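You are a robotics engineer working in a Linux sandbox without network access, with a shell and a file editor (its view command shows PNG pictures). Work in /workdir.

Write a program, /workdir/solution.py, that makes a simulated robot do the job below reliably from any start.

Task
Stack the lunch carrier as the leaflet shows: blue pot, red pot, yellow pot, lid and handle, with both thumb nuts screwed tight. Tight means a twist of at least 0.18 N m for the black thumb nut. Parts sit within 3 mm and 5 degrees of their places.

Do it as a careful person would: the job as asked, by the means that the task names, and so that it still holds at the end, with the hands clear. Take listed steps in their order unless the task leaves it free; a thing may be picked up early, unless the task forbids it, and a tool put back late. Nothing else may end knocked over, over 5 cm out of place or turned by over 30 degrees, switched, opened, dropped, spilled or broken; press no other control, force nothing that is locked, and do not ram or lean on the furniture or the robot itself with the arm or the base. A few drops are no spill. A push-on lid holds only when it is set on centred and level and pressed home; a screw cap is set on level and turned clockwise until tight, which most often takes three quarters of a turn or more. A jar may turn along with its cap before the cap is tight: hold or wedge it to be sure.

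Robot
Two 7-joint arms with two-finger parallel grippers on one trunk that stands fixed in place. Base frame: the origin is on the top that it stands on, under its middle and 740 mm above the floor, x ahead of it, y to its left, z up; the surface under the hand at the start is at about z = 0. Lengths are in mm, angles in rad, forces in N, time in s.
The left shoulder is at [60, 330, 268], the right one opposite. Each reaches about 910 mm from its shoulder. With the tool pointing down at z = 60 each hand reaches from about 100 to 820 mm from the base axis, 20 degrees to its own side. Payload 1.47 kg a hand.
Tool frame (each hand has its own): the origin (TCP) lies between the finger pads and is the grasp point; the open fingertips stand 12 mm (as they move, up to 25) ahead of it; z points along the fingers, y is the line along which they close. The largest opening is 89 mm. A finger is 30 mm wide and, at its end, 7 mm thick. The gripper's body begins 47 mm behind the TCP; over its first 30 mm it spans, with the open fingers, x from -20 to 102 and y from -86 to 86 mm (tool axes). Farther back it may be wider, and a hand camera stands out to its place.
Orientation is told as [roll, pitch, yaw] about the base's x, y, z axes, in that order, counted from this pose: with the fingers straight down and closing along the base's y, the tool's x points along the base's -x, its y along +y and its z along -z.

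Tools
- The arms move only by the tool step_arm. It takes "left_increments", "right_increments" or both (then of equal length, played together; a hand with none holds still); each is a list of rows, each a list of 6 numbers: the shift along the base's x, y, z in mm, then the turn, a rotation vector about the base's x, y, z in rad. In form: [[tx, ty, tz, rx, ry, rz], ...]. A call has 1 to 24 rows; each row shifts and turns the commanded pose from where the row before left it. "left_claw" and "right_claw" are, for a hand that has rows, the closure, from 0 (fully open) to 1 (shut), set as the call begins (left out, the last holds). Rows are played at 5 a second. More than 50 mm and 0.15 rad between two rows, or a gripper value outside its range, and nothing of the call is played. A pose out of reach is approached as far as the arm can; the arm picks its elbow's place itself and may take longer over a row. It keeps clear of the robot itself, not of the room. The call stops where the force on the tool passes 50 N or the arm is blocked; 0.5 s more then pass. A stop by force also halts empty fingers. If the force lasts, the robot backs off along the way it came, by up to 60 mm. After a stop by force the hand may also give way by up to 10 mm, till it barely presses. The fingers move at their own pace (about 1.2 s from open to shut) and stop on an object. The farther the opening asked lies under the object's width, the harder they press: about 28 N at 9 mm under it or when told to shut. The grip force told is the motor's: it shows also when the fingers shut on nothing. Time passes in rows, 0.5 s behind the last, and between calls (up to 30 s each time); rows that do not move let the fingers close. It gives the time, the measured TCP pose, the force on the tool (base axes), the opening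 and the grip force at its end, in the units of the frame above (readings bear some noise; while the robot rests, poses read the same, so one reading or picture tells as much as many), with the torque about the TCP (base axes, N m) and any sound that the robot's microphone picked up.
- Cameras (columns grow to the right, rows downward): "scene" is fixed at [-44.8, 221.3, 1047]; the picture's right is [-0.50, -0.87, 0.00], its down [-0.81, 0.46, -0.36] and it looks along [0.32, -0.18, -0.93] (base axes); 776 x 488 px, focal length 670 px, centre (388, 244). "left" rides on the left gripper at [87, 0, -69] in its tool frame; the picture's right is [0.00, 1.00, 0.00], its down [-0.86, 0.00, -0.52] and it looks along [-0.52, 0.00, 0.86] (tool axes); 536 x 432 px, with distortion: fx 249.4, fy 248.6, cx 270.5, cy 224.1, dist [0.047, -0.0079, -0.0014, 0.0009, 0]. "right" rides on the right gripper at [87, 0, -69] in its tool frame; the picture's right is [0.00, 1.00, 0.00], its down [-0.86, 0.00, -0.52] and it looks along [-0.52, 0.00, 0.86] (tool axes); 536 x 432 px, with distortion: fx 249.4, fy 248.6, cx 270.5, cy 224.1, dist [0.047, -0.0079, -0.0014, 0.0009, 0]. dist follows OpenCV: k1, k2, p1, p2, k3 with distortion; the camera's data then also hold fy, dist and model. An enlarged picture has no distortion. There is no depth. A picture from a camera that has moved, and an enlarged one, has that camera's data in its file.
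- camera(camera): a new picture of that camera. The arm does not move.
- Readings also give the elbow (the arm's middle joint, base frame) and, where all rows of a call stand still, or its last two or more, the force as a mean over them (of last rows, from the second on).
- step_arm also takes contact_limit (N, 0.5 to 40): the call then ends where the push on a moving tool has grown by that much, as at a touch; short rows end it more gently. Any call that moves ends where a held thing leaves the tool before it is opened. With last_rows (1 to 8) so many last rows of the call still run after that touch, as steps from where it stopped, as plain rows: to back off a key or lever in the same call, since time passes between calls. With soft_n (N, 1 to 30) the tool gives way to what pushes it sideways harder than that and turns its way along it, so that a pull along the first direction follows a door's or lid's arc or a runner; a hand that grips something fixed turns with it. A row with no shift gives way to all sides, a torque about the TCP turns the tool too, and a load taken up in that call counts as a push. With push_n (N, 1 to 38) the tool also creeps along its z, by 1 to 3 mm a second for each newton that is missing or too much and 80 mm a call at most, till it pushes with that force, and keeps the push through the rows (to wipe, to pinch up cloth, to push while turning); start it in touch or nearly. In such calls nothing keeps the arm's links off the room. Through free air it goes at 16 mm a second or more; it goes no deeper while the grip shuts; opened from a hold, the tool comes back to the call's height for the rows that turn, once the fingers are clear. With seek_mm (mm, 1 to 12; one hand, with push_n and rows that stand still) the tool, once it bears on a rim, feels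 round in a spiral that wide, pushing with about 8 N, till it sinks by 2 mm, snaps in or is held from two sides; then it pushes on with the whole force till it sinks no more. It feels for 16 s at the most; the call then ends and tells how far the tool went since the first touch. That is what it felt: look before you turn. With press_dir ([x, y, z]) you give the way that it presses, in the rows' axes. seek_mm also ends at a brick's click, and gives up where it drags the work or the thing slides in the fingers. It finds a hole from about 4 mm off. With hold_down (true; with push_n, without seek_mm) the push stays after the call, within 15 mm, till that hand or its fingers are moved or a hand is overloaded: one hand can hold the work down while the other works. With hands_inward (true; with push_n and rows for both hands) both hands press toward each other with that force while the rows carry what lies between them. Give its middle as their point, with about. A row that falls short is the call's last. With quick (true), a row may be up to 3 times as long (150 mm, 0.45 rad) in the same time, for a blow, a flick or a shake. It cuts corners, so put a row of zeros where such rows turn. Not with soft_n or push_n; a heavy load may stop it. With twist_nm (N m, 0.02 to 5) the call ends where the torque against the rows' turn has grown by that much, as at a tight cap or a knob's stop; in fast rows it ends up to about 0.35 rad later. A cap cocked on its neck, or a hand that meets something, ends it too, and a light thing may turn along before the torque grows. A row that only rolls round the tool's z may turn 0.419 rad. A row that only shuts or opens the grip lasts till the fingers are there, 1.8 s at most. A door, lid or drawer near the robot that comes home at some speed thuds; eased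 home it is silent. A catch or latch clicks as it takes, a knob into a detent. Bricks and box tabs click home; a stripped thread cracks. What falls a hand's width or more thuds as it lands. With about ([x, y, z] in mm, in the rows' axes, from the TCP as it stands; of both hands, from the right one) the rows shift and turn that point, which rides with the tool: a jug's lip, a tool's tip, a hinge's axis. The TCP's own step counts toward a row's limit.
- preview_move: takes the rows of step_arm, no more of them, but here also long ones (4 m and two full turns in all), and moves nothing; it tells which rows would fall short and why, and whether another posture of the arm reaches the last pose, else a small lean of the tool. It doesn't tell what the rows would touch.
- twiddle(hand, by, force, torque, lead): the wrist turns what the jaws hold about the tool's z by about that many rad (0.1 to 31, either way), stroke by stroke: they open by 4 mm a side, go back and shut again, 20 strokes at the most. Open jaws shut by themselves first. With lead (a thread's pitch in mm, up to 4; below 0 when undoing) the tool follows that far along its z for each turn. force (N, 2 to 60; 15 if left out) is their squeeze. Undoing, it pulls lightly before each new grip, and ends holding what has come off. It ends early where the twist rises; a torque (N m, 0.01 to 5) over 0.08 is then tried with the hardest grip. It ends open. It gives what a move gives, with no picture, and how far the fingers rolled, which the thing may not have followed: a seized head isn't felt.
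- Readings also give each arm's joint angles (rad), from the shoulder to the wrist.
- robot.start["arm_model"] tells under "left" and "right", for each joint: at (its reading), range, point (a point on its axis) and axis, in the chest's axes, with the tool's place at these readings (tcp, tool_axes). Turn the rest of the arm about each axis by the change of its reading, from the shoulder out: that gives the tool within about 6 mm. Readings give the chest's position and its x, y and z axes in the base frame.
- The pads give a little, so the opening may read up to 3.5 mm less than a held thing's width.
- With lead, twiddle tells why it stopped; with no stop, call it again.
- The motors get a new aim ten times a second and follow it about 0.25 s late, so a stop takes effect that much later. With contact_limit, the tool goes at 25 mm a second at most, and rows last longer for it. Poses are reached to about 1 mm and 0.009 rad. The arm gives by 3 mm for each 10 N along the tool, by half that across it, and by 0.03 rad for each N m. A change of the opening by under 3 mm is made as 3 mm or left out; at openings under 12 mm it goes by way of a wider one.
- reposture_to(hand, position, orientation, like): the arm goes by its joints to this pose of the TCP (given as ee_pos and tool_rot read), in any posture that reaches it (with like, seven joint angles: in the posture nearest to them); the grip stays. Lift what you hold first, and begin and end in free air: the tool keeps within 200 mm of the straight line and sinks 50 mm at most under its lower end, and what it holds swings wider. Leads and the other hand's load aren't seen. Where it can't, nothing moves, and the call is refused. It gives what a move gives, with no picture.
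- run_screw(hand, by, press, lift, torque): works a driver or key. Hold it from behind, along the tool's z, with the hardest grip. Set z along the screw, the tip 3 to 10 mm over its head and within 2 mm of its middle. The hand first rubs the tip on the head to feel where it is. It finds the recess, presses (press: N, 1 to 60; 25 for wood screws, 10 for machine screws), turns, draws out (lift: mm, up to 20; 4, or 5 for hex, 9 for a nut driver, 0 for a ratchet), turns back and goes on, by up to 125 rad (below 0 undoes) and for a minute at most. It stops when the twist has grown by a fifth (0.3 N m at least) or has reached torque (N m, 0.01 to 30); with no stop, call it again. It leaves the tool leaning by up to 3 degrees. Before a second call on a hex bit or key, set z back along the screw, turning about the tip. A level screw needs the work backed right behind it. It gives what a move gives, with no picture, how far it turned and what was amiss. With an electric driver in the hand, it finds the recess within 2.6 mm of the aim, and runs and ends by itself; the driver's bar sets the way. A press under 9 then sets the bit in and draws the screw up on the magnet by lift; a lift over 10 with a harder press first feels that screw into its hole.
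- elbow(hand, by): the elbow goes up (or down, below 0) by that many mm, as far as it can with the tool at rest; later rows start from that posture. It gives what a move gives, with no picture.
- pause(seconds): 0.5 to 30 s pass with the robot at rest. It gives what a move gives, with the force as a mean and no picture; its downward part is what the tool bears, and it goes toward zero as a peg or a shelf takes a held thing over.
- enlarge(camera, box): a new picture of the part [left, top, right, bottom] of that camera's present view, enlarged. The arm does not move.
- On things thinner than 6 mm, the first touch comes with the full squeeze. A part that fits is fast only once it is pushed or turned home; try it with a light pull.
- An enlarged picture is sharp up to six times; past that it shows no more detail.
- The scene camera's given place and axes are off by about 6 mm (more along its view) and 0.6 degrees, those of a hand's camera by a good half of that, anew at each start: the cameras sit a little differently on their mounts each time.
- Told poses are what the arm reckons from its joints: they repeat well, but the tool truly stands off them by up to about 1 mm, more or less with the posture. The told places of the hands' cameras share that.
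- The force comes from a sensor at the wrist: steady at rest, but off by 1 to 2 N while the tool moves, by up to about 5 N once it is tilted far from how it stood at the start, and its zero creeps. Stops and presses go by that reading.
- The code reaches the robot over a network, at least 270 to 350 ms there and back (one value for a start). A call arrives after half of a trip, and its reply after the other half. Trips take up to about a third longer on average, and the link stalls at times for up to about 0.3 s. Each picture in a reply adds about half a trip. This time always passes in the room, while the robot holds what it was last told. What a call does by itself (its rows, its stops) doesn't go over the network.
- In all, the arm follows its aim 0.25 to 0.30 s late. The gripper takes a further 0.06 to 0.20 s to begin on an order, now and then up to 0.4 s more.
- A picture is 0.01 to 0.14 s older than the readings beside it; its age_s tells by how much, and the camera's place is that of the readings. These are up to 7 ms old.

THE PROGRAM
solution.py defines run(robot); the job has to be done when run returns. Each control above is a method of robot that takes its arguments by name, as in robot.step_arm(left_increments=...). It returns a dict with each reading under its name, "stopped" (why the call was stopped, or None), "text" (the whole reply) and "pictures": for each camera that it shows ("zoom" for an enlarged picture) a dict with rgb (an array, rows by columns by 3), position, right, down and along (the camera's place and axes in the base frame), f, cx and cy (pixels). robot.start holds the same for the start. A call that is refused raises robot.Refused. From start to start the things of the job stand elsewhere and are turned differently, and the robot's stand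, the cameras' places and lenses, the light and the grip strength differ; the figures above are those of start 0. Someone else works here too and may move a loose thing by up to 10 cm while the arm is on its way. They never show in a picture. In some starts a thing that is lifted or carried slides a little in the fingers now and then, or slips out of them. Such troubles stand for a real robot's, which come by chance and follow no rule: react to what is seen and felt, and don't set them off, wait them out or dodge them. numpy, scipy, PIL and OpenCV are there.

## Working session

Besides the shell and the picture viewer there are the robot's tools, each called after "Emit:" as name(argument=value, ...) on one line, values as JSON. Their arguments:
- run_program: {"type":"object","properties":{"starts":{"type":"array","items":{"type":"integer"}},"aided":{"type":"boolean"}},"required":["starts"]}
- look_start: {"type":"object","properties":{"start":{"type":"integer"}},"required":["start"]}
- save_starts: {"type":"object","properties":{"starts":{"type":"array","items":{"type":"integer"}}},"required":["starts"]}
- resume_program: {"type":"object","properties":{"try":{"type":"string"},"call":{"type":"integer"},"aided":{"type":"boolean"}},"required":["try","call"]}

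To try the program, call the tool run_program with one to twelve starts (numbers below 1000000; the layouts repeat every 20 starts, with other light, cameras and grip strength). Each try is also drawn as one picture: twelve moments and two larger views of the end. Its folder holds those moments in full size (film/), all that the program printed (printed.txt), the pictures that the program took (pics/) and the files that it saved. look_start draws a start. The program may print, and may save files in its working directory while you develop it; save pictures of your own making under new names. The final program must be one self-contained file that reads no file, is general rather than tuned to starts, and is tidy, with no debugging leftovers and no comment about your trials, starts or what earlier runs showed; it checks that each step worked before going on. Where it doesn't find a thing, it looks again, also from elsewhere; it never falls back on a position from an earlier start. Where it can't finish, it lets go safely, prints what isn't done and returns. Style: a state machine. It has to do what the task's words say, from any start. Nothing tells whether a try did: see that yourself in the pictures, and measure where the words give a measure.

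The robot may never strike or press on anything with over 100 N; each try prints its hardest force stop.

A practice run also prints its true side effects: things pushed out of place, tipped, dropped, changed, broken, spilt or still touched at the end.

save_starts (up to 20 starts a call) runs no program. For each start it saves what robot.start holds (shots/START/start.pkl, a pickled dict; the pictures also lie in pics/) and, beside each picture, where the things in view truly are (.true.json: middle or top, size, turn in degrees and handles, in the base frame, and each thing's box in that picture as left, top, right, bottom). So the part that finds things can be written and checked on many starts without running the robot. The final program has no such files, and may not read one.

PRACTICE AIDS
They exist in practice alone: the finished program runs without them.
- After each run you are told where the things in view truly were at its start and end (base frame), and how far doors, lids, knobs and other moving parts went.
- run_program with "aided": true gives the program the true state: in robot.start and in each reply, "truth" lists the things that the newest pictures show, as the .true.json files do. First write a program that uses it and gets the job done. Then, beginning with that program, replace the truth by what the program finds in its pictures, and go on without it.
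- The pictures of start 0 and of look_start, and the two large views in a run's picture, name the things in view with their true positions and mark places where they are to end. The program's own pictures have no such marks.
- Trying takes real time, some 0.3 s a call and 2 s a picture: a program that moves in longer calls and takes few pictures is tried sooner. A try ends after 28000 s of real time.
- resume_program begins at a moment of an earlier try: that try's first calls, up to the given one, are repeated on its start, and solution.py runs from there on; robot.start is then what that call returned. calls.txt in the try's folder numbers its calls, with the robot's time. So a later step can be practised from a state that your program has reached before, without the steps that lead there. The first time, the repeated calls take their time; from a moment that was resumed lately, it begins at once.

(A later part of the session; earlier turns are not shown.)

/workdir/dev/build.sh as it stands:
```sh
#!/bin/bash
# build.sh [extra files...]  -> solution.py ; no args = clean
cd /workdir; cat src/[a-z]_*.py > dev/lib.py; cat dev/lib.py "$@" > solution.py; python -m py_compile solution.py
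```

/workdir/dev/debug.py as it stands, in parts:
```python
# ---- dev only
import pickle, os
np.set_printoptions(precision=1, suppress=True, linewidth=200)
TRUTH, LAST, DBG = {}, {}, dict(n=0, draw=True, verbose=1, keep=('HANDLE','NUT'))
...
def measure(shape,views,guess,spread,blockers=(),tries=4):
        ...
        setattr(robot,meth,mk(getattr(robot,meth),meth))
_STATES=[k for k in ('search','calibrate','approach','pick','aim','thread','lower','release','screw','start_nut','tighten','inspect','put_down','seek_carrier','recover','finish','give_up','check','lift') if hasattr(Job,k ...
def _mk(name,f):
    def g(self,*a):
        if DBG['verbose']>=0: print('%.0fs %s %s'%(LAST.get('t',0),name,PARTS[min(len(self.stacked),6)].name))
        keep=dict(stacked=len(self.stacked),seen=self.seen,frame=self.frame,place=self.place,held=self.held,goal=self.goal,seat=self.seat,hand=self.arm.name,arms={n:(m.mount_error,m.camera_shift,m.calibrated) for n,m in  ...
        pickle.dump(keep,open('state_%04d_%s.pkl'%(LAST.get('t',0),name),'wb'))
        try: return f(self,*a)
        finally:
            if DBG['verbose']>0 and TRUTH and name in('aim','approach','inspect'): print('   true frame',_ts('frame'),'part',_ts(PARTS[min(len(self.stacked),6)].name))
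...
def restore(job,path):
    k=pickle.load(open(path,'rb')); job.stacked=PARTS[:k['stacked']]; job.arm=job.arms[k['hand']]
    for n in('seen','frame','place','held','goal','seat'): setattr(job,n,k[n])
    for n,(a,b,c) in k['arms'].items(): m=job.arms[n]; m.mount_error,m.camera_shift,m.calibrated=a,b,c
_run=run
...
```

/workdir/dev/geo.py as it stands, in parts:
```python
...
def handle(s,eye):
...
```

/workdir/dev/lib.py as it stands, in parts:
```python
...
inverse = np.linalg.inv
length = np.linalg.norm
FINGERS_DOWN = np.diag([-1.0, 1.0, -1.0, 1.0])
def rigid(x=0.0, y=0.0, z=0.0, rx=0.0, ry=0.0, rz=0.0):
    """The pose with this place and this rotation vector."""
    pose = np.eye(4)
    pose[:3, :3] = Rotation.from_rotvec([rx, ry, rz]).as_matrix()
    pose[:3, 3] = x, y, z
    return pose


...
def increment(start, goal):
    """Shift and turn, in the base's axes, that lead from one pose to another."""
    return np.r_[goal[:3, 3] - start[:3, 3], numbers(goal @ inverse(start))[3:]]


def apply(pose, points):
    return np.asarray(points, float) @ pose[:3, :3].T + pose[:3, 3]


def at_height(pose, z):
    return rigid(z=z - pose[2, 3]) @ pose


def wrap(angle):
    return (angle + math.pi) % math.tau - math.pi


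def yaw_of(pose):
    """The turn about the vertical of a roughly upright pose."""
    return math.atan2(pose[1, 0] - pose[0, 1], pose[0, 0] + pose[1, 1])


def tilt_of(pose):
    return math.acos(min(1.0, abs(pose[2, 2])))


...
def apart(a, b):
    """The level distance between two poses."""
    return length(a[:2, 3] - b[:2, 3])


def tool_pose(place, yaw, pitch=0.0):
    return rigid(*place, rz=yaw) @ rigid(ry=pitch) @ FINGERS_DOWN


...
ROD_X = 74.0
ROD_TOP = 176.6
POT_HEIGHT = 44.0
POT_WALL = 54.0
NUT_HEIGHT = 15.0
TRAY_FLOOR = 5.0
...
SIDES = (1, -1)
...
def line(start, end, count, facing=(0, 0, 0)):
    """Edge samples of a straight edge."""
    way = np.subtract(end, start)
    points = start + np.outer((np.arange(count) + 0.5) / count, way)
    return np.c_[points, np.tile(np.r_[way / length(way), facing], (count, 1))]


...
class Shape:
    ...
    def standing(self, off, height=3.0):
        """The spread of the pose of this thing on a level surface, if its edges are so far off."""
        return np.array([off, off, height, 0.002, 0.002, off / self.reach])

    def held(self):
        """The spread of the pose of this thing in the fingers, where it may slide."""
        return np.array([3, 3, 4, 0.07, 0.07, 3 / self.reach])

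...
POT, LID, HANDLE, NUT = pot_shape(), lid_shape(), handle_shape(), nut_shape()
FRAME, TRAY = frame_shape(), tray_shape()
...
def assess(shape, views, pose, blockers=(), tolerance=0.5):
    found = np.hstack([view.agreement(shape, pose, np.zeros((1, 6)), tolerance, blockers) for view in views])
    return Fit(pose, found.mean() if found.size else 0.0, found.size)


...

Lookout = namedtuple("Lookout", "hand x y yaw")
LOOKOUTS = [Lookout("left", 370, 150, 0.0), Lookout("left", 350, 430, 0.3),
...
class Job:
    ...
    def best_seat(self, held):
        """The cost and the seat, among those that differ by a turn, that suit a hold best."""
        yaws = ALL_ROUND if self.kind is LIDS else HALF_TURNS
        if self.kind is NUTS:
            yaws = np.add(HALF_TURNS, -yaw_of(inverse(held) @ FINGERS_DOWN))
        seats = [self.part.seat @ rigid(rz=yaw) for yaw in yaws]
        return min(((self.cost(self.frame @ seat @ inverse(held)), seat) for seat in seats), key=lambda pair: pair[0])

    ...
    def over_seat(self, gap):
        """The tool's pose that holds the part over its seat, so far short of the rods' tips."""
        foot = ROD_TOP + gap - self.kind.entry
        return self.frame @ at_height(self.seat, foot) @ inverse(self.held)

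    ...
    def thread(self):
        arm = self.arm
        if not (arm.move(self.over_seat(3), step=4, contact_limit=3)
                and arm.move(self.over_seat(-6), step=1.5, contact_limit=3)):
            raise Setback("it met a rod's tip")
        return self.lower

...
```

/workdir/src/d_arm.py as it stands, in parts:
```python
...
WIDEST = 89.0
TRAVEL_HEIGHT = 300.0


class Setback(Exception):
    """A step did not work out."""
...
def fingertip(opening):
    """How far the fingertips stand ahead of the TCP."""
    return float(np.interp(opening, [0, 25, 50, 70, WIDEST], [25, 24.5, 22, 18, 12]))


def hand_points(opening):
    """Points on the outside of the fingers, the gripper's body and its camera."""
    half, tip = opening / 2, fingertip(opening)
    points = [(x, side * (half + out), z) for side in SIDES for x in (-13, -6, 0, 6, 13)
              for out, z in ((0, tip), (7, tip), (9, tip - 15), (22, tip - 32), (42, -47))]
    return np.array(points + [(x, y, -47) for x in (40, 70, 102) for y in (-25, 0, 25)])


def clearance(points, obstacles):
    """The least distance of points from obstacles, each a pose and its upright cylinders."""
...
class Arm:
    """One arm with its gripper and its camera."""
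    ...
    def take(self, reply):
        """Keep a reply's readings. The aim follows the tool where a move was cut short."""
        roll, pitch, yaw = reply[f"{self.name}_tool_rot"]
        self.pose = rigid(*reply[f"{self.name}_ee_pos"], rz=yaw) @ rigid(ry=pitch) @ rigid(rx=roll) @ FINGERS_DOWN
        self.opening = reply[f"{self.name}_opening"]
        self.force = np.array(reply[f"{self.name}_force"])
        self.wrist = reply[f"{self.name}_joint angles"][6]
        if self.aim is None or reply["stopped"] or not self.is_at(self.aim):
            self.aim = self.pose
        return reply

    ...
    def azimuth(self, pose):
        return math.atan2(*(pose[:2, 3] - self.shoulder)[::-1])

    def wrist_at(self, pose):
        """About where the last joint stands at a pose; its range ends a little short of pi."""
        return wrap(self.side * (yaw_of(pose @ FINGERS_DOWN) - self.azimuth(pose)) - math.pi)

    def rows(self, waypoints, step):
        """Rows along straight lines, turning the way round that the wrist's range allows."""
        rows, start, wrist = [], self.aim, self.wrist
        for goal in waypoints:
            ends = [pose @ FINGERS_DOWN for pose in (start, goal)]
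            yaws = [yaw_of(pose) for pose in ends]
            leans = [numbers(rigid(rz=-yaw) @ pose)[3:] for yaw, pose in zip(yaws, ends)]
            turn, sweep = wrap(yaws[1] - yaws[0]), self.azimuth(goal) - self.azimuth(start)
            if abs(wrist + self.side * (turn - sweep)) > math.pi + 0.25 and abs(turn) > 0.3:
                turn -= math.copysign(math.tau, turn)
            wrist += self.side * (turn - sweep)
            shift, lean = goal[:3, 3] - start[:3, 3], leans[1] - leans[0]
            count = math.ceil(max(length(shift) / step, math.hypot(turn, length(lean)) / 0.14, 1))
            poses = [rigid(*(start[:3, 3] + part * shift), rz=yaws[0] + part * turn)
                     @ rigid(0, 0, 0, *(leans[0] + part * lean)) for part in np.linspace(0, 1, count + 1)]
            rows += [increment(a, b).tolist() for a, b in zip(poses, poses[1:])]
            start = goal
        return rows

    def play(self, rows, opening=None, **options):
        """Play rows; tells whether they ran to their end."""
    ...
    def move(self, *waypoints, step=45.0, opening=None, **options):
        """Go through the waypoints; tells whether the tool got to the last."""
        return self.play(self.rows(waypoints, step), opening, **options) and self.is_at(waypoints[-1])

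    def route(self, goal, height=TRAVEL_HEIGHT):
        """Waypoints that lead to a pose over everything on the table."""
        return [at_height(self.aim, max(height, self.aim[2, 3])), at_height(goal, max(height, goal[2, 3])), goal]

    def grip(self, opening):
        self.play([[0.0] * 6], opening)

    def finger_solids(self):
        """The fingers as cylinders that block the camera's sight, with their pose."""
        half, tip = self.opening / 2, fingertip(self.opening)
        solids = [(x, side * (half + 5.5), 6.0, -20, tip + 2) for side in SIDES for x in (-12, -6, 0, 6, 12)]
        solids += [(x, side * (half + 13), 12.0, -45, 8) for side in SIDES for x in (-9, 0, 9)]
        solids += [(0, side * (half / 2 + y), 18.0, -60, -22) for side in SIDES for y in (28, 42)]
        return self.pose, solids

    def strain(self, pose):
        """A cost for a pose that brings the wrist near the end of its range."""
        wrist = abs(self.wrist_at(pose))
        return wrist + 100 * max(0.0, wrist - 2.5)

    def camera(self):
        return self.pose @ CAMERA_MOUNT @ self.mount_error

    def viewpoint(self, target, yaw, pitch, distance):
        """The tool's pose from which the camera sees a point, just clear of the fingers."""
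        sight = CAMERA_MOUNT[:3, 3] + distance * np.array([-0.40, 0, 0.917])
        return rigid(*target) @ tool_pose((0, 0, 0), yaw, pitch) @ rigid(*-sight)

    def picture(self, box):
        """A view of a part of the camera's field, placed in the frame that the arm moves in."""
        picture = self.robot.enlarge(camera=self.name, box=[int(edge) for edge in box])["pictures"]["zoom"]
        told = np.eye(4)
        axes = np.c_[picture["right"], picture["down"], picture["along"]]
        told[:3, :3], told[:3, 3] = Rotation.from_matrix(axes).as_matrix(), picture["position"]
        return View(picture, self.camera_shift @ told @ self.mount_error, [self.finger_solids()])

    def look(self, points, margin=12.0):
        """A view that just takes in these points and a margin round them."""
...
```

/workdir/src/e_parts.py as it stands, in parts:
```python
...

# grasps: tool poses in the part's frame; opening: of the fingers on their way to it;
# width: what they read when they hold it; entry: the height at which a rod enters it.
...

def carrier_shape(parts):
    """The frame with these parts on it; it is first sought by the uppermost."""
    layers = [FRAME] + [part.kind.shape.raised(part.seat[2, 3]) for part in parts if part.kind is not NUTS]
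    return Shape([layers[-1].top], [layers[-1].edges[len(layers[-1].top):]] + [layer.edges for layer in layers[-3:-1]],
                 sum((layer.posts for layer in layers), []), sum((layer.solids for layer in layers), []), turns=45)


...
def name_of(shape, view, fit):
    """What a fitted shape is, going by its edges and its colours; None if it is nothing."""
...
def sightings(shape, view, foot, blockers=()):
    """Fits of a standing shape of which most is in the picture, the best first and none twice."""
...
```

```bash
cd /workdir
python - <<'EOF'
p='src/d_arm.py'; s=open(p).read()
s=s.replace('''        self.force = np.array(reply[f"{self.name}_force"])
''','''        self.twist = -reply[f"{self.name}_ft_torque"][2] * self.pose[2, 2]
''')
a=s.index("    def strain("); b=s.index("    def camera(self)")
s=s[:a]+s[b:]
s=s.replace('''    def rows(self, waypoints, step):''','''    def strain(self, pose):
        """A cost for a pose that brings the wrist near the end of its range or near the shoulder."""
        wrist = abs(self.wrist_at(pose))
        out = length(apply(pose, [0, 0, -250])[:2] - self.shoulder)
        return wrist + 100 * max(0.0, wrist - 2.5) + max(0.0, 205 - out)

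    def rows(self, waypoints, step, swing=0.14):''')
s=s.replace("length(lean)) / 0.14, 1))","length(lean)) / swing, 1))")
s=s.replace('''    def route(self, goal''','''    def reaches(self, *waypoints):
        rows = self.rows(waypoints, 150, 0.5)
        return "every row is in reach" in self.robot.preview_move(**{f"{self.name}_increments": rows})["text"]

    def roll(self, angle, rows, opening=None, **options):
        """Turn about the tool's own axis, clockwise seen from above, after setting the fingers."""
        turn = [0.0, 0.0, 0.0, *(self.aim[:3, 2] * angle / rows)]
        return self.play([STILL] * (opening is not None) + [turn] * rows, opening, **options)

    def route(self, goal''')
s=s.replace("self.play([[0.0] * 6], opening)","self.play([STILL], opening)")
s=s.replace("TRAVEL_HEIGHT = 300.0\n","TRAVEL_HEIGHT = 300.0\nSTILL = [0.0] * 6\n")
s=s.replace('''    def finger_solids(self):''','''    def holds(self, width):
        return abs(self.opening - width) < 4

    def finger_solids(self):''')
s=s.replace('''def hand_points(opening):''','''def behind(pose, distance):
    """The tool's pose so far back along its fingers."""
    return pose @ rigid(z=-distance)


def hand_points(opening):''')
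open(p,'w').write(s)

p='src/e_parts.py'; s=open(p).read()
a=s.index("# grasps:"); b=s.index("def carrier_shape")
s=s[:a]+'''# A tool pose in the part's frame, the fingers' opening on their way to it, and what it is
# worse than the best.
Grasp = namedtuple("Grasp", "pose opening penalty")
# width: what the fingers read when they hold it. top: the height of what they hold it by.
# entry: the height at which a rod enters it.
Kind = namedtuple("Kind", "shape grasps width top entry")
# seat: its pose in the finished carrier.
Part = namedtuple("Part", "name kind seat")

HALF_TURNS = (0.0, math.pi)
ALL_ROUND = np.arange(30) * math.tau / 30


def nut_grasps():
    """Upright if it may be, leaning near the arm's base, off-centre or by its top near a rim."""
    grasps = []
    for yaw, lean, shift in product(ALL_ROUND, (0, 0.3, -0.3, 0.5, -0.5), (0, 4, -4)):
        tips = tool_pose((0, 0, 3 + 11 * abs(lean)), yaw, lean) @ rigid(shift + 12 * lean)
        grasps.append(Grasp(behind(tips, 24.5), 38, 20 * abs(lean) + abs(shift)))
    return grasps + [Grasp(tool_pose((0, 0, 36.8), yaw), 34, 70) for yaw in ALL_ROUND]


POTS = Kind(POT, [Grasp(tool_pose((0, side * POT_WALL, 49.5), yaw), 24, 0) for side in SIDES for yaw in HALF_TURNS],
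            width=6.8, top=POT_HEIGHT, entry=32.5)
LIDS = Kind(LID, [Grasp(tool_pose((0, 0, 42), yaw), 48, 0) for yaw in ALL_ROUND], width=26, top=31, entry=0)
HANDLES = Kind(HANDLE, [Grasp(tool_pose((0, 0, 63), yaw), 42, 0) for yaw in HALF_TURNS], width=17.5, top=63, entry=0)
NUTS = Kind(NUT, nut_grasps(), width=26.5, top=NUT_HEIGHT, entry=0)

FIRST_NUT, SECOND_NUT = (Part("nut", NUTS, rigid(side * ROD_X, 0, 162)) for side in SIDES)
# The first nut comes up again at the end, since the second may have drawn the stack together.
PARTS = [Part("blue pot", POTS, rigid(z=6)), Part("red pot", POTS, rigid(z=46)), Part("yellow pot", POTS, rigid(z=86)),
         Part("lid", LIDS, rigid(z=124.5)), Part("handle", HANDLES, rigid(z=126)), FIRST_NUT, SECOND_NUT, FIRST_NUT]


'''+s[b:]
open(p,'w').write(s)
EOF
cat > src/f_job.py <<'EOF'
# -------------------------------------------------------------------------------------- job

Lookout = namedtuple("Lookout", "hand x y yaw")
LOOKOUTS = [Lookout("left", 370, 150, 0.0), Lookout("left", 350, 430, 0.3),
            Lookout("right", 380, -140, 0.0), Lookout("right", 190, -170, 0.0)]
SPARE_LOOKOUTS = [Lookout("right", 330, 40, 0.0), Lookout("right", 360, -380, -0.8),
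                  Lookout("left", 220, 130, 0.0), Lookout("left", 330, 600, 1.3)]
WIDE_BOX = (70, 0, 466, 320)
MOST_SETBACKS = 8
STROKE = 2 * math.tau / 10
THREAD_PITCH = 1.0
SNUG, TIGHT = 0.1, 0.26


class Job:
    """The state machine. Each state is a method that gives the next one, or None at the end."""

    def __init__(self, robot):
        self.robot = robot
        self.arms = {name: Arm(robot, name) for name in ("left", "right")}
        self.arm = self.arms["right"]
        self.stacked = []
        self.seen = {}
        self.visits = Counter()
        self.frame = None
        self.place = self.grasp = self.held = self.seat = None
        self.setbacks = self.turns = 0
        self.failed_grasps = []

    @property
    def part(self):
        return PARTS[len(self.stacked)]

    @property
    def kind(self):
        return self.part.kind

    def run(self):
        state = self.search
        while state:
            try:
                state = state()
            except (Setback, self.robot.Refused) as trouble:
                print(f"{self.part.name}: {trouble}")
                self.setbacks += 1
                state = (self.recover if self.setbacks < MOST_SETBACKS
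                         else self.give_up if self.setbacks < MOST_SETBACKS + 2 else None)

    # Moving

    def go(self, *waypoints, **options):
        if not self.arm.move(*waypoints, **options):
            raise Setback("the hand did not get where it was to go")

    def park(self):
        arm = self.arm
        arm.move(*arm.route(tool_pose((300, arm.side * 480, 340), arm.side * 1.5)))

    def use(self, hand):
        if self.arm is not self.arms[hand]:
            self.park()
            self.arm = self.arms[hand]
        return self.arm

    def let_go(self):
        arm = self.arm
        arm.grip(self.kind.width + 14)
        self.held = None
        arm.move(behind(arm.aim, 25), step=8)
        arm.move(behind(arm.aim, max(0.0, 250 - arm.aim[2, 3])))

    # Looking

    def survey(self, lookout):
        """Note what shows from a lookout; gives the poses of the loose parts by their names."""
        arm = self.use(lookout.hand)
        yaw = lookout.yaw + arm.side * 0.7 * (self.setbacks % 3)
        self.visits[lookout] += 1
        arm.move(*arm.route(arm.viewpoint((lookout.x, lookout.y, 0), yaw, 0.35, 420)), opening=WIDEST)
        view, found = arm.picture(WIDE_BOX), {}
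        for shape in {part.kind.shape for part in PARTS[len(self.stacked):]}:
            for fit in sightings(shape, view, TRAY_FLOOR / 2 if shape is NUT else TRAY_FLOOR):
                found.setdefault(name_of(shape, view, fit), []).append(fit.pose)
        if self.frame is None:
            self.sight_carrier(view)
        if self.kind is NUTS:
            found["tray"] = [fit.pose for fit in sightings(TRAY, view, 0)[:1] if fit.score > 0.45]
        self.seen.update({name: poses for name, poses in found.items() if name and poses})
        return found

    def sight_carrier(self, view):
        fits = [fit for fit in sightings(carrier_shape(self.stacked), view, 0) if fit.score > 0.34]
        if fits:
            self.frame = fits[0].pose if self.frame is None else min(
                (fits[0].pose @ rigid(rz=yaw) for yaw in HALF_TURNS),
                key=lambda pose: abs(wrap(yaw_of(pose) - yaw_of(self.frame))))
        return bool(fits)

    def look_at(self, shape, pose, margin=12.0):
        return self.arm.look(apply(pose, shape.edges[:, :3]), margin)

    def past_load(self, view):
        view.blockers.append((self.arm.pose @ self.held, self.kind.shape.solids))
        return view

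    def measure_hold(self):
        """Find how the part lies in the fingers; gives how far it has slid."""
        arm, shape = self.arm, self.kind.shape
        if not arm.holds(self.kind.width):
            raise Setback("it has slipped out of the fingers")
        guess = arm.pose @ self.held
        view = self.look_at(shape, guess, 8)
        fit = measure(shape, [view], guess, shape.held())
        if fit.score < 0.48:
            fit = max(fit, measure(shape, [view], guess, 2.5 * shape.held(), tries=10), key=lambda fit: fit.score)
        if fit.score < 0.35:
            raise Setback("it does not show in the fingers")
        self.held = inverse(arm.pose) @ fit.pose
        return length(apply(fit.pose, shape.top[:, :3]) - apply(guess, shape.top[:, :3]), axis=1).max()

    def is_seated(self, pose):
        place = inverse(self.frame @ self.part.seat) @ pose
        return length(place[:2, 3]) < 2.8 and abs(place[2, 3]) < 2.2 and tilt_of(place) < 0.05

    def nut_on_rod(self, height):
        """The pose of the nut on its rod, near this height."""
        guess = self.frame @ at_height(self.part.seat, height)
        fit = measure(NUT, [self.look_at(NUT, guess)], guess, np.array([1.5, 1.5, 2.5, 0.01, 0.01, 0.25]))
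        if fit.score < 0.4:
            raise Setback("it is not on the rod")
        return fit.pose

    # Planning

    def obstacles(self):
        things = [(self.frame, carrier_shape(self.stacked).solids)]
        shapes = {"tray": TRAY, **{part.name: part.kind.shape for part in PARTS[len(self.stacked):]}}
        for name, shape in shapes.items():
            things += [(pose, shape.solids) for pose in self.seen.get(name, ())
                       if shape is TRAY or apart(pose, self.place) > 20]
        return things

    def cost(self, pose, opening, obstacles):
        """A pose is the better, the easier on the arm, the nearer to the robot and the clearer of things."""
        points = apply(pose, hand_points(opening))
        gap = clearance(points, obstacles)
        return self.arm.strain(pose) + points[:, 0].max() / 25 + max(0.0, 6 - gap) ** 2 + 100 * (gap < 0)

    def best_seat(self, held):
        """The cost and the seat, among those that differ by a turn, that suit a hold best."""
        yaws, obstacles = ALL_ROUND if self.kind is LIDS else HALF_TURNS, []
        if self.kind is NUTS:
            yaws = np.subtract(HALF_TURNS, yaw_of(inverse(held) @ FINGERS_DOWN))
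            obstacles = [(self.frame, carrier_shape(self.stacked).solids)]
        seats = [self.part.seat @ rigid(rz=yaw) for yaw in yaws]
        return min(((self.cost(self.frame @ seat @ inverse(held), self.kind.width, obstacles), seat) for seat in seats),
                   key=lambda pair: pair[0])

    def best_grasp(self):
        """The cheapest grasp that the arm can reach, unlike those that have failed."""
        arm, obstacles, grasps = self.arm, self.obstacles(), self.kind.grasps
        goals = [self.place @ grasp.pose for grasp in grasps]
        costs = np.array([grasp.penalty + self.cost(goal, grasp.opening, obstacles) for grasp, goal in zip(grasps, goals)])
        if self.kind in (POTS, HANDLES):
            costs += [self.best_seat(inverse(grasp.pose))[0] for grasp in grasps]
        failed = list(self.failed_grasps)
        for _ in range(12):
            unlike = [[length(increment(goal, bad) / (8, 8, 4, 0.15, 0.15, 0.4)) for bad in failed] for goal in goals]
            best = np.argmin(costs + 150 * np.exp(-np.square(unlike)).sum(1))
            if arm.reaches(*self.way_to(goals[best]), goals[best]):
                return grasps[best]
            failed.append(goals[best])
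        raise Setback("it is out of reach")

    def way_to(self, goal):
        """Waypoints that end a little short of a grasp, along the fingers."""
        return [*self.arm.route(behind(goal, TRAVEL_HEIGHT - goal[2, 3])), behind(goal, 50)]

    def over_seat(self, gap):
        """The tool's pose that holds the part over its seat, so far short of the rods' tips."""
        return self.frame @ at_height(self.seat, ROD_TOP + gap - self.kind.entry) @ inverse(self.held)

    def beside_seat(self):
        """Poses from which the carrier shows past the held part."""
        high = self.over_seat(self.kind.entry + 95)
        return [high @ rigid(y=self.held[1, 3] + side * 55) for side in SIDES if side * self.held[1, 3] > -20]

    # States: fetching a part

    def search(self):
        """Look over the table till the carrier and the next part are found."""
        name, known = self.part.name, self.seen.get(self.part.name)
        order = sorted(LOOKOUTS, key=lambda lookout: apart(known[0], rigid(lookout.x, lookout.y))
                       if known else self.visits[lookout])
        for lookout in order + SPARE_LOOKOUTS:
            found = self.survey(lookout)
            if found.get(name) and self.frame is not None:
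                self.place = found[name][self.setbacks % len(found[name])]
                return self.approach if self.arm.calibrated else self.calibrate
        raise Setback("it is not to be seen" if self.frame is not None else "the frame is not to be seen")

    def calibrate(self):
        """Learn how this hand's camera sits, from views all round the part."""
        arm, shape, views, shifts = self.arm, self.kind.shape, [], []
        for turn, pitch, distance in ((0.5, 0.4, 260), (1.7, -0.1, 200), (2.9, 0.4, 200), (4.2, 0.0, 260)):
            yaw = arm.azimuth(self.place) + arm.side * turn
            arm.move(arm.viewpoint(apply(self.place, shape.centre), yaw, pitch, distance))
            views.append(self.look_at(shape, self.place, 20))
            shifts.append((arm.camera() - views[-1].camera)[:3, 3])
        pose, error = calibrate(shape, views, self.place)
        for view in views:
            view.camera = view.camera @ error
        if min(assess(shape, [view], pose).score for view in views) < 0.35:
            raise Setback("it is not where it was")
        arm.mount_error, arm.camera_shift, arm.calibrated = error, rigid(*np.mean(shifts, 0)), True
        self.place = arm.camera_shift @ pose
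        return self.approach

    def approach(self):
        """Go over the part and take a close look at it."""
        shape = self.kind.shape
        self.grasp = self.best_grasp()
        self.go(*self.way_to(self.place @ self.grasp.pose), opening=self.grasp.opening)
        view = self.look_at(shape, self.place)
        fit = measure(shape, [view], self.place, shape.standing(3) + tilt_of(self.place) * np.r_[0, 0, 0, 0.5, 0.5, 0])
        if name_of(shape, view, fit) != self.part.name:
            raise Setback("it is not where it was")
        if shape is NUT:
            fit = fit._replace(pose=rigid(*fit.pose[:3, 3], rz=yaw_of(self.place)))
        self.place = fit.pose
        return self.pick

    def pick(self):
        arm, goal = self.arm, self.place @ self.grasp.pose
        self.failed_grasps.append(goal)
        self.go(behind(goal, 28))
        arm.move(goal, step=3, contact_limit=3)
        if length(increment(arm.pose, goal)[:3]) > 3:
            raise Setback("the fingers met something")
        arm.grip(0)
        if not arm.holds(self.kind.width):
            raise Setback("the fingers missed it")
        self.failed_grasps.pop()
        self.held = inverse(arm.pose) @ self.place
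        self.go(rigid(z=15) @ goal, behind(rigid(z=15) @ goal, 20), step=8)
        self.measure_hold()
        depth = fingertip(arm.opening) - apply(self.held, [*self.grasp.pose[:2, 3] * (self.kind is POTS), self.kind.top])[2]
        return self.carry if depth > 6 else self.put_down

    def put_down(self):
        """Set a poorly held part on a free spot, to take it anew."""
        arm, obstacles = self.arm, self.obstacles()
        outline = self.kind.shape.edges[:, :3] * (1, 1, 0)
        spots = [self.place] + [rigid(45 * math.cos(yaw), 45 * math.sin(yaw)) @ self.place for yaw in ALL_ROUND]
        spot = max(spots, key=lambda spot: min(20, clearance(apply(spot, outline), obstacles))
                   + length(spot[:2, 3] - arm.shoulder) / 100 * (self.kind is NUTS))
        goal = spot @ inverse(self.held)
        self.go(*arm.route(rigid(z=20) @ goal, 0), step=20)
        arm.move(rigid(z=-12) @ goal, step=1.5, contact_limit=2.5)
        self.let_go()
        self.seen[self.part.name] = [spot]
        self.setbacks += 1
        return self.search if self.setbacks < MOST_SETBACKS else self.give_up

    def carry(self):
        self.go(behind(self.arm.aim, 250 - self.arm.aim[2, 3]))
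        return self.aim

    # States: stacking it

    def aim(self):
        """Measure the rods and the held part with the same camera, and bring them into line."""
        arm, views, carrier = self.arm, [], carrier_shape(self.stacked)
        self.seat = self.best_seat(self.held)[1]
        for pose in self.beside_seat():
            self.go(*arm.route(pose, pose[2, 3]))
            views.append(self.past_load(self.look_at(FRAME, self.frame, 15)))
        if not arm.holds(self.kind.width):
            raise Setback("it has slipped out of the fingers")
        fit = measure(carrier, views, self.frame, FRAME.standing(5))
        if min(assess(carrier, [view], fit.pose).score for view in views) < 0.3:
            return self.seek_carrier
        self.frame = fit.pose
        self.go(*arm.route(self.over_seat(35), 0))
        self.measure_hold()
        views.append(self.past_load(self.look_at(FRAME, self.frame, 15)))
        if assess(carrier, views[-1:], self.frame, tolerance=1.0).score < 0.2:
            raise Setback("the carrier is not where it was")
        shape, blockers = FRAME, [(self.frame @ part.seat, part.kind.shape.solids) for part in self.stacked]
        if self.kind is LIDS:
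            shape, blockers = carrier, []
        self.frame = measure(shape, views, self.frame, FRAME.standing(1, 1), blockers).pose
        for _ in range(3):
            self.go(self.over_seat(8), step=10)
            if self.measure_hold() < 2 or self.kind in (LIDS, NUTS):
                break
        return self.start_nut if self.kind is NUTS else self.lower if self.kind is LIDS else self.thread

    def seek_carrier(self):
        """Look round for a carrier that has been moved, with the part in the hand."""
        arm, pose = self.arm, self.beside_seat()[0]
        for x, y in ((0, 0), (-80, 80), (-80, -80), (40, -100), (40, 100)):
            arm.move(*arm.route(rigid(x, y, 60) @ pose))
            if self.sight_carrier(self.past_load(arm.picture((0, 0, *arm.frame_size)))):
                break
        raise Setback("the carrier is not where it was")

    def thread(self):
        """Ease the part's two holes over the rods' tips."""
        if not self.arm.move(self.over_seat(-6), step=1.5, contact_limit=3):
            raise Setback("it met a rod's tip")
        return self.lower

    def lower(self):
        """Let the part down till it bears, and see that it is in its seat."""
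        arm = self.arm
        for _ in range(4):
            goal = self.frame @ self.seat @ inverse(self.held)
            arm.move(at_height(goal, arm.pose[2, 3] + 1), step=2)
            if arm.pose[2, 3] < goal[2, 3] + 12 or arm.move(rigid(z=10) @ goal, step=5, contact_limit=5):
                arm.move(rigid(z=-6) @ goal, step=1.5, contact_limit=4)
            self.measure_hold()
            if self.is_seated(arm.pose @ self.held):
                self.let_go()
                return self.inspect
        raise Setback("it does not go down into its seat")

    def inspect(self):
        """With the hand clear, see whether the part is in its seat."""
        arm, shape = self.arm, self.kind.shape
        guess = self.frame @ self.seat
        arm.move(*arm.route(arm.viewpoint(apply(guess, shape.centre), yaw_of(arm.aim @ FINGERS_DOWN), 0.2,
                                          340 - guess[2, 3]), 0), opening=WIDEST)
        view = self.look_at(shape, guess, 20)
        fit = measure(shape, [view], guess, shape.held())
        if name_of(shape, view, fit) != self.part.name:
            raise Setback("it is not on the carrier")
        if self.is_seated(fit.pose):
            return self.advance
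        self.place = fit.pose
        self.setbacks += 1
        return self.approach if self.setbacks < MOST_SETBACKS else self.give_up

    def advance(self):
        self.stacked.append(self.part)
        self.setbacks = self.turns = 0
        self.seat, self.failed_grasps = None, []
        if len(self.stacked) == len(PARTS):
            self.park()
            print("The carrier is stacked and both nuts are tight.")
            return None
        return self.revisit if self.part is FIRST_NUT and self.stacked[-1] is SECOND_NUT else self.search

    # States: the nuts

    def start_nut(self):
        """Slip the nut over the rod's tip, down to where its thread begins."""
        arm = self.arm
        arm.move(self.over_seat(-12), step=1.5, contact_limit=3)
        if (inverse(self.frame) @ arm.pose @ self.held)[2, 3] > ROD_TOP - 4:
            arm.play([STILL] * 3, push_n=5, seek_mm=3)
        self.measure_hold()
        nut = inverse(self.frame) @ arm.pose @ self.held
        if nut[2, 3] > ROD_TOP - 3 or apart(nut, self.seat) > 5:
            raise Setback("it did not go onto the rod")
        arm.grip(38)
        self.held, self.place = None, self.frame @ nut
        return self.screw

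    def revisit(self):
        """Go to a nut that is on its rod already."""
        self.place = self.frame @ self.part.seat
        goal = self.screwing_pose()
        self.go(*self.arm.route(behind(goal, 35), 250), opening=38)
        self.place = self.nut_on_rod(self.part.seat[2, 3] + 2)
        self.go(behind(self.screwing_pose(), 20))
        self.go(self.screwing_pose(), step=3, contact_limit=3)
        return self.tighten

    def screwing_pose(self):
        """Upright round the nut, with the fingers either side of the handle."""
        poses = [tool_pose(apply(self.place, [0, 0, 29]), yaw_of(self.frame) + yaw) for yaw in HALF_TURNS]
        return min(poses, key=lambda pose: self.arm.strain(pose @ rigid(rz=STROKE / 2))
                   + self.arm.strain(pose @ rigid(rz=-STROKE / 2)))

    def screw(self):
        """Centre on the nut and run it down by one turn, or till it is snug."""
        arm = self.arm
        self.turns += 1
        if self.turns > 14:
            raise Setback("it does not run down its thread")
        self.place = self.nut_on_rod((inverse(self.frame) @ self.place)[2, 3])
        self.frame = rigid(*(self.place - self.frame @ self.part.seat)[:2, 3]) @ self.frame
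        self.go(self.screwing_pose() @ rigid(rz=-STROKE / 2), step=3)
        for _ in range(round(math.tau / STROKE)):
            if not arm.roll(STROKE, 3, opening=0, twist_nm=SNUG):
                arm.grip(38)
                return self.tighten
            arm.roll(-STROKE, 3, opening=36)
        self.place = rigid(z=-THREAD_PITCH) @ self.place
        return self.screw

    def tighten(self):
        """Turn on in small steps till the nut bears the twist."""
        arm = self.arm
        self.place = self.nut_on_rod((inverse(self.frame) @ self.place)[2, 3])
        phase = wrap(10 * (yaw_of(self.place) - yaw_of(self.screwing_pose() @ rigid(rz=-STROKE / 2) @ FINGERS_DOWN))) / 10
        self.go(self.screwing_pose() @ rigid(rz=-STROKE / 2 - phase), step=3)
        rest = arm.twist
        arm.grip(0)
        twists = [0.0]
        while np.mean(twists[-2:]) < TIGHT and len(twists) < STROKE / 0.05:
            arm.roll(0.05 if twists[-1] < TIGHT else 0.01, 1)
            twists.append(arm.twist - rest)
        print(np.round(twists, 2).tolist())
        arm.roll(-0.02, 1)
        arm.grip(38)
        if np.mean(twists[-2:]) < TIGHT:
            self.turns += 1
            return self.tighten if max(twists) > SNUG and self.turns <= 14 else self.screw
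        if not self.is_seated(self.nut_on_rod(self.part.seat[2, 3])):
            raise Setback("it is stuck above the handle")
        self.let_go()
        return self.advance

    # States: after a setback

    def recover(self):
        arm = self.arm
        if self.held is not None and arm.holds(self.kind.width):
            arm.move(at_height(arm.aim, max(arm.aim[2, 3], 270)), step=8)
            self.measure_hold()
            return self.aim
        self.let_go()
        if self.seat is not None and self.kind is not NUTS:
            return self.inspect_once
        return self.search

    def inspect_once(self):
        try:
            return self.inspect()
        except Setback:
            self.seat = None
            return self.search

    def give_up(self):
        """Set down what is held, clear the hands and tell what is left to do."""
        print("Not done:", ", ".join(part.name for part in PARTS[len(self.stacked):]))
        arm = self.arm
        if self.held is not None and arm.holds(self.kind.width):
            goal = self.place @ inverse(self.held)
            arm.move(*arm.route(rigid(z=20) @ goal))
            arm.move(rigid(z=-12) @ goal, step=1.5, contact_limit=2.5)
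        self.let_go()
        self.park()
        return None


def run(robot):
    Job(robot).run()
EOF
python - <<'EOF'
p='/workdir/dev/debug.py'; s=open(p).read()
s=s.replace("goal=self.goal,","grasp=self.grasp,").replace("'held','goal','seat'): setattr(job,n,k[n])","'held','grasp','seat'): setattr(job,n,k.get(n))")
s=s.replace("PARTS[min(len(self.stacked),6)]","PARTS[min(len(self.stacked),7)]").replace("'check','lift')","'revisit')")
s=s.replace("keep=dict(stacked","keep=dict(stacked").replace("pickle.dump(keep,open(","keep['grasp']=self.grasp and tuple(self.grasp); pickle.dump(keep,open(")
s=s.replace("    for n,(a,b,c) in k['arms']","    job.grasp=job.grasp and Grasp(*job.grasp)\n    for n,(a,b,c) in k['arms']")
# all debug prints go to a file; the program's own prints stay on stdout
s=s.replace("import pickle, os\n","import pickle, os, builtins\ndef dp(*a): open('dbg.txt','a').write(' '.join(map(str,a))+'\\n')\ndef print(*a): dp('>>',*a); builtins.print(*a)\n")
body=s.split("def print(*a): dp('>>',*a); builtins.print(*a)\n")
s=body[0]+"def print(*a): dp('>>',*a); builtins.print(*a)\n"+body[1].replace("print(","dp(")
open(p,'w').write(s)
p='/workdir/src/f_job.py'; s=open(p).read()
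s=s.replace("if self.kind in (POTS, HANDLES):","if self.kind.shape in (POT, HANDLE):").replace("self.kind in (LIDS, NUTS)","self.kind.shape in (LID, NUT)")
open(p,'w').write(s)
p='/workdir/src/d_arm.py'; s=open(p).read()
s=s.replace('''self.twist = -reply[f"{self.name}_ft_torque"][2] * self.pose[2, 2]''','''self.twist = reply[f"{self.name}_ft_torque"][2]''')
open(p,'w').write(s)
EOF
dev/build.sh dev/debug.py
```

```text
(no output)
```

Emit:
run_program(starts=[20,29], aided=true)

```text
start 20: the program ran to its end; ended at 438 s after 225 calls; force stops 0; side effects: none; picture: runs/017_start20/film.png
truly, at the start (base frame, mm): lunch carrier frame middle [363.0, 185.0, 88.0], turned -141.0 degrees; blue lunch pot middle [421.0, 484.0, 27.0], turned -82.0 degrees; red lunch pot middle [428.0, -59.0, 27.0], turned -91.0 degrees; yellow lunch pot middle [276.0, 464.0, 27.0], turned -82.0 degrees; white lunch pot lid middle [281.0, -27.0, 21.0], turned -91.0 degrees; carrying handle middle [372.0, -186.0, 41.0], turned -1.0 degrees; black thumb nut middle [185.0, -162.0, 8.0], turned -170.0 degrees; black thumb nut middle [290.0, -126.0, 13.0], turned 79.0 degrees; lunch carrier leaflet middle [635.0, 192.0, 133.0], turned -91.0 degrees; brown parts tray middle [355.0, -87.0, 9.0], turned -91.0 degrees; brown parts tray middle [349.0, 474.0, 7.0], turned -82.0 degrees
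truly, at the end (base frame, mm): lunch carrier frame middle [362.0, 185.0, 88.0], turned -141.0 degrees; blue lunch pot middle [363.0, 186.0, 28.0], turned -141.0 degrees; red lunch pot middle [362.0, 185.0, 68.0], turned -141.0 degrees; yellow lunch pot middle [363.0, 186.0, 108.0], turned -141.0 degrees; white lunch pot lid middle [364.0, 186.0, 140.0], turned 160.0 degrees; carrying handle middle [363.0, 186.0, 162.0], turned 39.0 degrees; black thumb nut middle [185.0, -162.0, 8.0], turned -170.0 degrees; black thumb nut middle [290.0, -126.0, 13.0], turned 78.0 degrees; brown parts tray middle [349.0, 474.0, 7.0], turned -82.0 degrees
nut: the hand did not get where it was to go
nut: the hand did not get where it was to go
nut: the hand did not get where it was to go
nut: the hand did not get where it was to go
nut: the hand did not get where it was to go
nut: the hand did not get where it was to go
nut: the hand did not get where it was to go
nut: the hand did not get where it was to go
Not done: nut, nut, nut

start 29: the program ran to its end; ended at 138 s after 66 calls; force stops 0; side effects: none; picture: runs/017_start29/film.png
truly, at the start (base frame, mm): lunch carrier frame middle [339.0, 104.0, 88.0], turned -179.0 degrees; blue lunch pot middle [371.0, 349.0, 27.0], turned -98.0 degrees; red lunch pot middle [393.0, -135.0, 27.0], turned -90.0 degrees; yellow lunch pot middle [226.0, 368.0, 27.0], turned -98.0 degrees; white lunch pot lid middle [245.0, -107.0, 21.0], turned -90.0 degrees; carrying handle middle [340.0, -263.0, 41.0], turned 0.0 degrees; black thumb nut middle [189.0, -274.0, 13.0], turned -116.0 degrees; black thumb nut middle [76.0, -235.0, 8.0], turned -71.0 degrees; lunch carrier leaflet middle [585.0, 95.0,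 133.0], turned -90.0 degrees; brown parts tray middle [320.0, -165.0, 9.0], turned -90.0 degrees; brown parts tray middle [299.0, 358.0, 7.0], turned -98.0 degrees
truly, at the end (base frame, mm): lunch carrier frame middle [339.0, 104.0, 88.0], turned -179.0 degrees; blue lunch pot middle [371.0, 348.0, 27.0], turned -97.0 degrees; red lunch pot middle [393.0, -135.0, 27.0], turned -90.0 degrees; yellow lunch pot middle [226.0, 368.0, 27.0], turned -98.0 degrees; white lunch pot lid middle [245.0, -107.0, 21.0], turned -90.0 degrees; carrying handle middle [340.0, -263.0, 41.0], turned 0.0 degrees; black thumb nut middle [189.0, -274.0, 13.0], turned -116.0 degrees; black thumb nut middle [76.0, -235.0, 8.0], turned -71.0 degrees; brown parts tray middle [299.0, 358.0, 7.0], turned -98.0 degrees
blue pot: the hand did not get where it was to go
blue pot: the hand did not get where it was to go
blue pot: the hand did not get where it was to go
blue pot: the hand did not get where it was to go
blue pot: the hand did not get where it was to go
blue pot: the hand did not get where it was to go
blue pot: the hand did not get where it was to go
blue pot: the hand did not get where it was to go
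Not done: blue pot, red pot, yellow pot, lid, handle, nut, nut, nut
```

```bash
cd /workdir; grep -n -m1 -B7 -A2 ">> nut" runs/017_start20/dbg.txt | cut -c1-170; awk '$1>345 && $1<372' runs/017_start20/log.txt | cut -c1-230 | head -9; echo; grep -n -m2 -B6 -A2 ">> blue" runs/017_start29/dbg.txt | cut -c1-170 | head -20; awk '$1>28 && $1<62' runs/017_start29/log.txt | cut -c1-230 | head -12
```

```text
179-   m51 NUT [ 289.7 -125.5    5.3]/7.2/t0.0 sc 0.72 n 121  [185,-162,8]/-170/t0 [290,-126,13]/79/t0
180-   true frame [362,185,88]/-141/t0 part [185,-162,8]/-170/t0 [290,-126,13]/79/t0
181-368s pick nut
182-   m52 NUT [ 288.6 -123.9   40.9]/7.8/t2.1 sc 0.67 n 115  [185,-162,8]/-170/t0 [289,-125,47]/80/t0
183-   slid [ 0.2 -1.4 -0.3  0.3  2.1 -0.4] held [ 0.6  0.1 25.9] open 27.2
184-379s aim nut
185-   true frame [362,185,88]/-141/t0 part [185,-162,8]/-170/t0 [452,188,276]/62/t3
186:>> nut: the hand did not get where it was to go
187-383s recover nut
188-   m53 NUT [451.9 188.2 270.2]/-9.9/t0.5 sc 0.65 n 106  [185,-162,8]/-170/t0 [452,188,277]/62/t2
347.4 step_arm r n1 {'right_claw': 0.65} | [360.3, 185.8, 190.3] [-0.021, -0.019, -2.466] F[-0.2, 0.4, -0.2] T[-0.05, -0.04, 0.02] op31.6 q7 0.36 
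349.1 step_arm r n4 {} | [360.2, 186.1, 215.4] [-0.021, -0.019, -2.466] F[-0.2, 0.1, -0.2] T[-0.01, -0.04, 0.02] op31.6 q7 0.36 
350.2 step_arm r n1 {} | [360.5, 185.4, 249.1] [-0.021, -0.021, -2.466] F[-0.1, 0.4, -0.8] T[-0.05, -0.03, 0.03] op31.6 q7 0.36 
352.7 step_arm r n4 {'right_claw': 0.0} | [340.4, 169.1, 284.7] [-0.005, 0.194, -2.464] F[-0.4, 0.1, 0.3] T[-0.02, -0.06, 0.01] op88.7 q7 0.45 
359.1 step_arm r n20 {'right_claw': 0.0} | [410.9, -141.1, 322.5] [-0.002, 0.349, 0.0] F[0.3, 0.4, -0.7] T[-0.06, 0.07, 0.04] op88.7 q7 -2.74 
367.8 step_arm r n22 {'right_claw': 0.57} | [286.2, -125.7, 74.2] [0.0, -0.009, -1.971] F[0.2, 0.6, -0.4] T[-0.08, 0.0, 0.02] op38.4 q7 -0.52 
370.0 step_arm r n1 {} | [288.7, -125.5, 59.5] [0.0, -0.007, -1.969] F[0.1, 0.4, -0.2] T[-0.06, 0.01, 0.03] op38.4 q7 -0.51 

23-   extra {"left joints allow a turn about the tool's z of": [5.934, -3.142]}
24-44s aim blue pot
25-   extra {"left joints allow a turn about the tool's z of": [6.283, -0.698]}
26-   m7 carrier [339.  103.9   0.5]/1.2/t0.2 sc 0.49 n 334  
27-   extra {'left hand out of reach, approached as far as the arm can': "row 5 (row 5: the arm would meet the robot's body; short by 20.0 mm and 0.0 rad)", "left joints 
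28-   true frame [339,104,88]/-179/t0 part [339,120,216]/1/t0
29:>> blue pot: the hand did not get where it was to go
30-52s recover blue pot
31-   extra {"left joints allow a turn about the tool's z of": [0.175, -0.349]}
--
33-   slid [ 0.   0.3 -0.   0.1 -0.2  0. ] held [-0.4 50.4 55. ] open 6.8
34-53s aim blue pot
35-   extra {"left joints allow a turn about the tool's z of": [2.793, -0.698]}
36-   m9 carrier [339.1 103.6   0.4]/1.1/t0.1 sc 0.50 n 334  
37-   extra {'left hand out of reach, approached as far as the arm can': "row 5 (row 5: the arm would meet the robot's body; short by 20.0 mm and 0.0 rad)", "left joints 
38-   true frame [339,104,88]/-179/t0 part [339,118,216]/1/t0
39:>> blue pot: the hand did not get where it was to go
40-60s recover blue pot
41-   extra {"left joints allow a turn about the tool's z of": [0.0, -0.349]}
31.9 step_arm l n12 {'left_claw': 0.73} | [317.7, 356.7, 106.1] [-0.007, -0.001, -1.705] F[0.1, 0.0, 0.0] T[0.0, 0.02, 0.0] op24.0 q7 0.87 
34.1 step_arm l n1 {} | [317.6, 356.1, 83.8] [0.0, 0.002, -1.705] F[-0.2, -0.1, 0.2] T[0.0, -0.02, -0.01] op24.0 q7 0.86 
37.0 step_arm l n10 {'contact_limit': 3} | [317.5, 356.3, 55.2] [0.0, 0.002, -1.705] F[0.1, 0.2, 0.1] T[-0.04, 0.02, -0.01] op24.0 q7 0.86 
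38.7 step_arm l n1 {'left_claw': 1.0} | [318.0, 356.2, 55.5] [0.001, 0.003, -1.705] F[0.6, 0.2, 0.6] T[-0.04, 0.01, -0.02] op6.8 q7 0.86 
40.7 step_arm l n5 {} | [317.2, 356.2, 90.7] [-0.002, 0.003, -1.705] F[0.2, 0.2, -2.3] T[0.0, 0.15, -0.01] op6.8 q7 0.87 
43.6 step_arm l n4 {} | [317.2, 356.0, 251.1] [-0.004, 0.002, -1.705] F[-0.2, 0.0, -2.2] T[0.01, 0.1, -0.02] op6.8 q7 0.89 
47.7 step_arm l n16 {} | [345.2, 157.2, 330.1] [0.086, -0.007, 0.004] F[-0.1, -0.1, -2.3] T[-0.12, -0.01, -0.01] op6.8 q7 2.71 
51.7 step_arm l n6 {} | [339.6, 65.4, 244.6] [0.078, 0.0, 0.009] F[0.0, 0.1, -2.2] T[-0.15, 0.0, -0.01] op6.8 q7 2.73 
53.4 step_arm l n4 {} | [339.5, 65.2, 270.4] [0.078, 0.0, 0.011] F[-0.2, -0.2, -2.2] T[-0.11, -0.03, -0.01] op6.8 q7 2.71 
56.6 step_arm l n5 {} | [336.6, 154.5, 331.8] [0.086, 0.004, 0.01] F[-0.1, 0.1, -2.2] T[-0.14, -0.01, -0.02] op6.8 q7 2.36 
60.0 step_arm l n6 {} | [339.0, 63.2, 244.4] [0.086, 0.004, 0.008] F[-0.3, 0.0, -2.5] T[-0.13, -0.04, -0.02] op6.8 q7 2.73 
61.7 step_arm l n4 {} | [338.7, 63.2, 270.3] [0.086, 0.004, 0.008] F[-0.3, -0.1, -2.4] T[-0.12, -0.04, -0.02] op6.8 q7 2.72 
```

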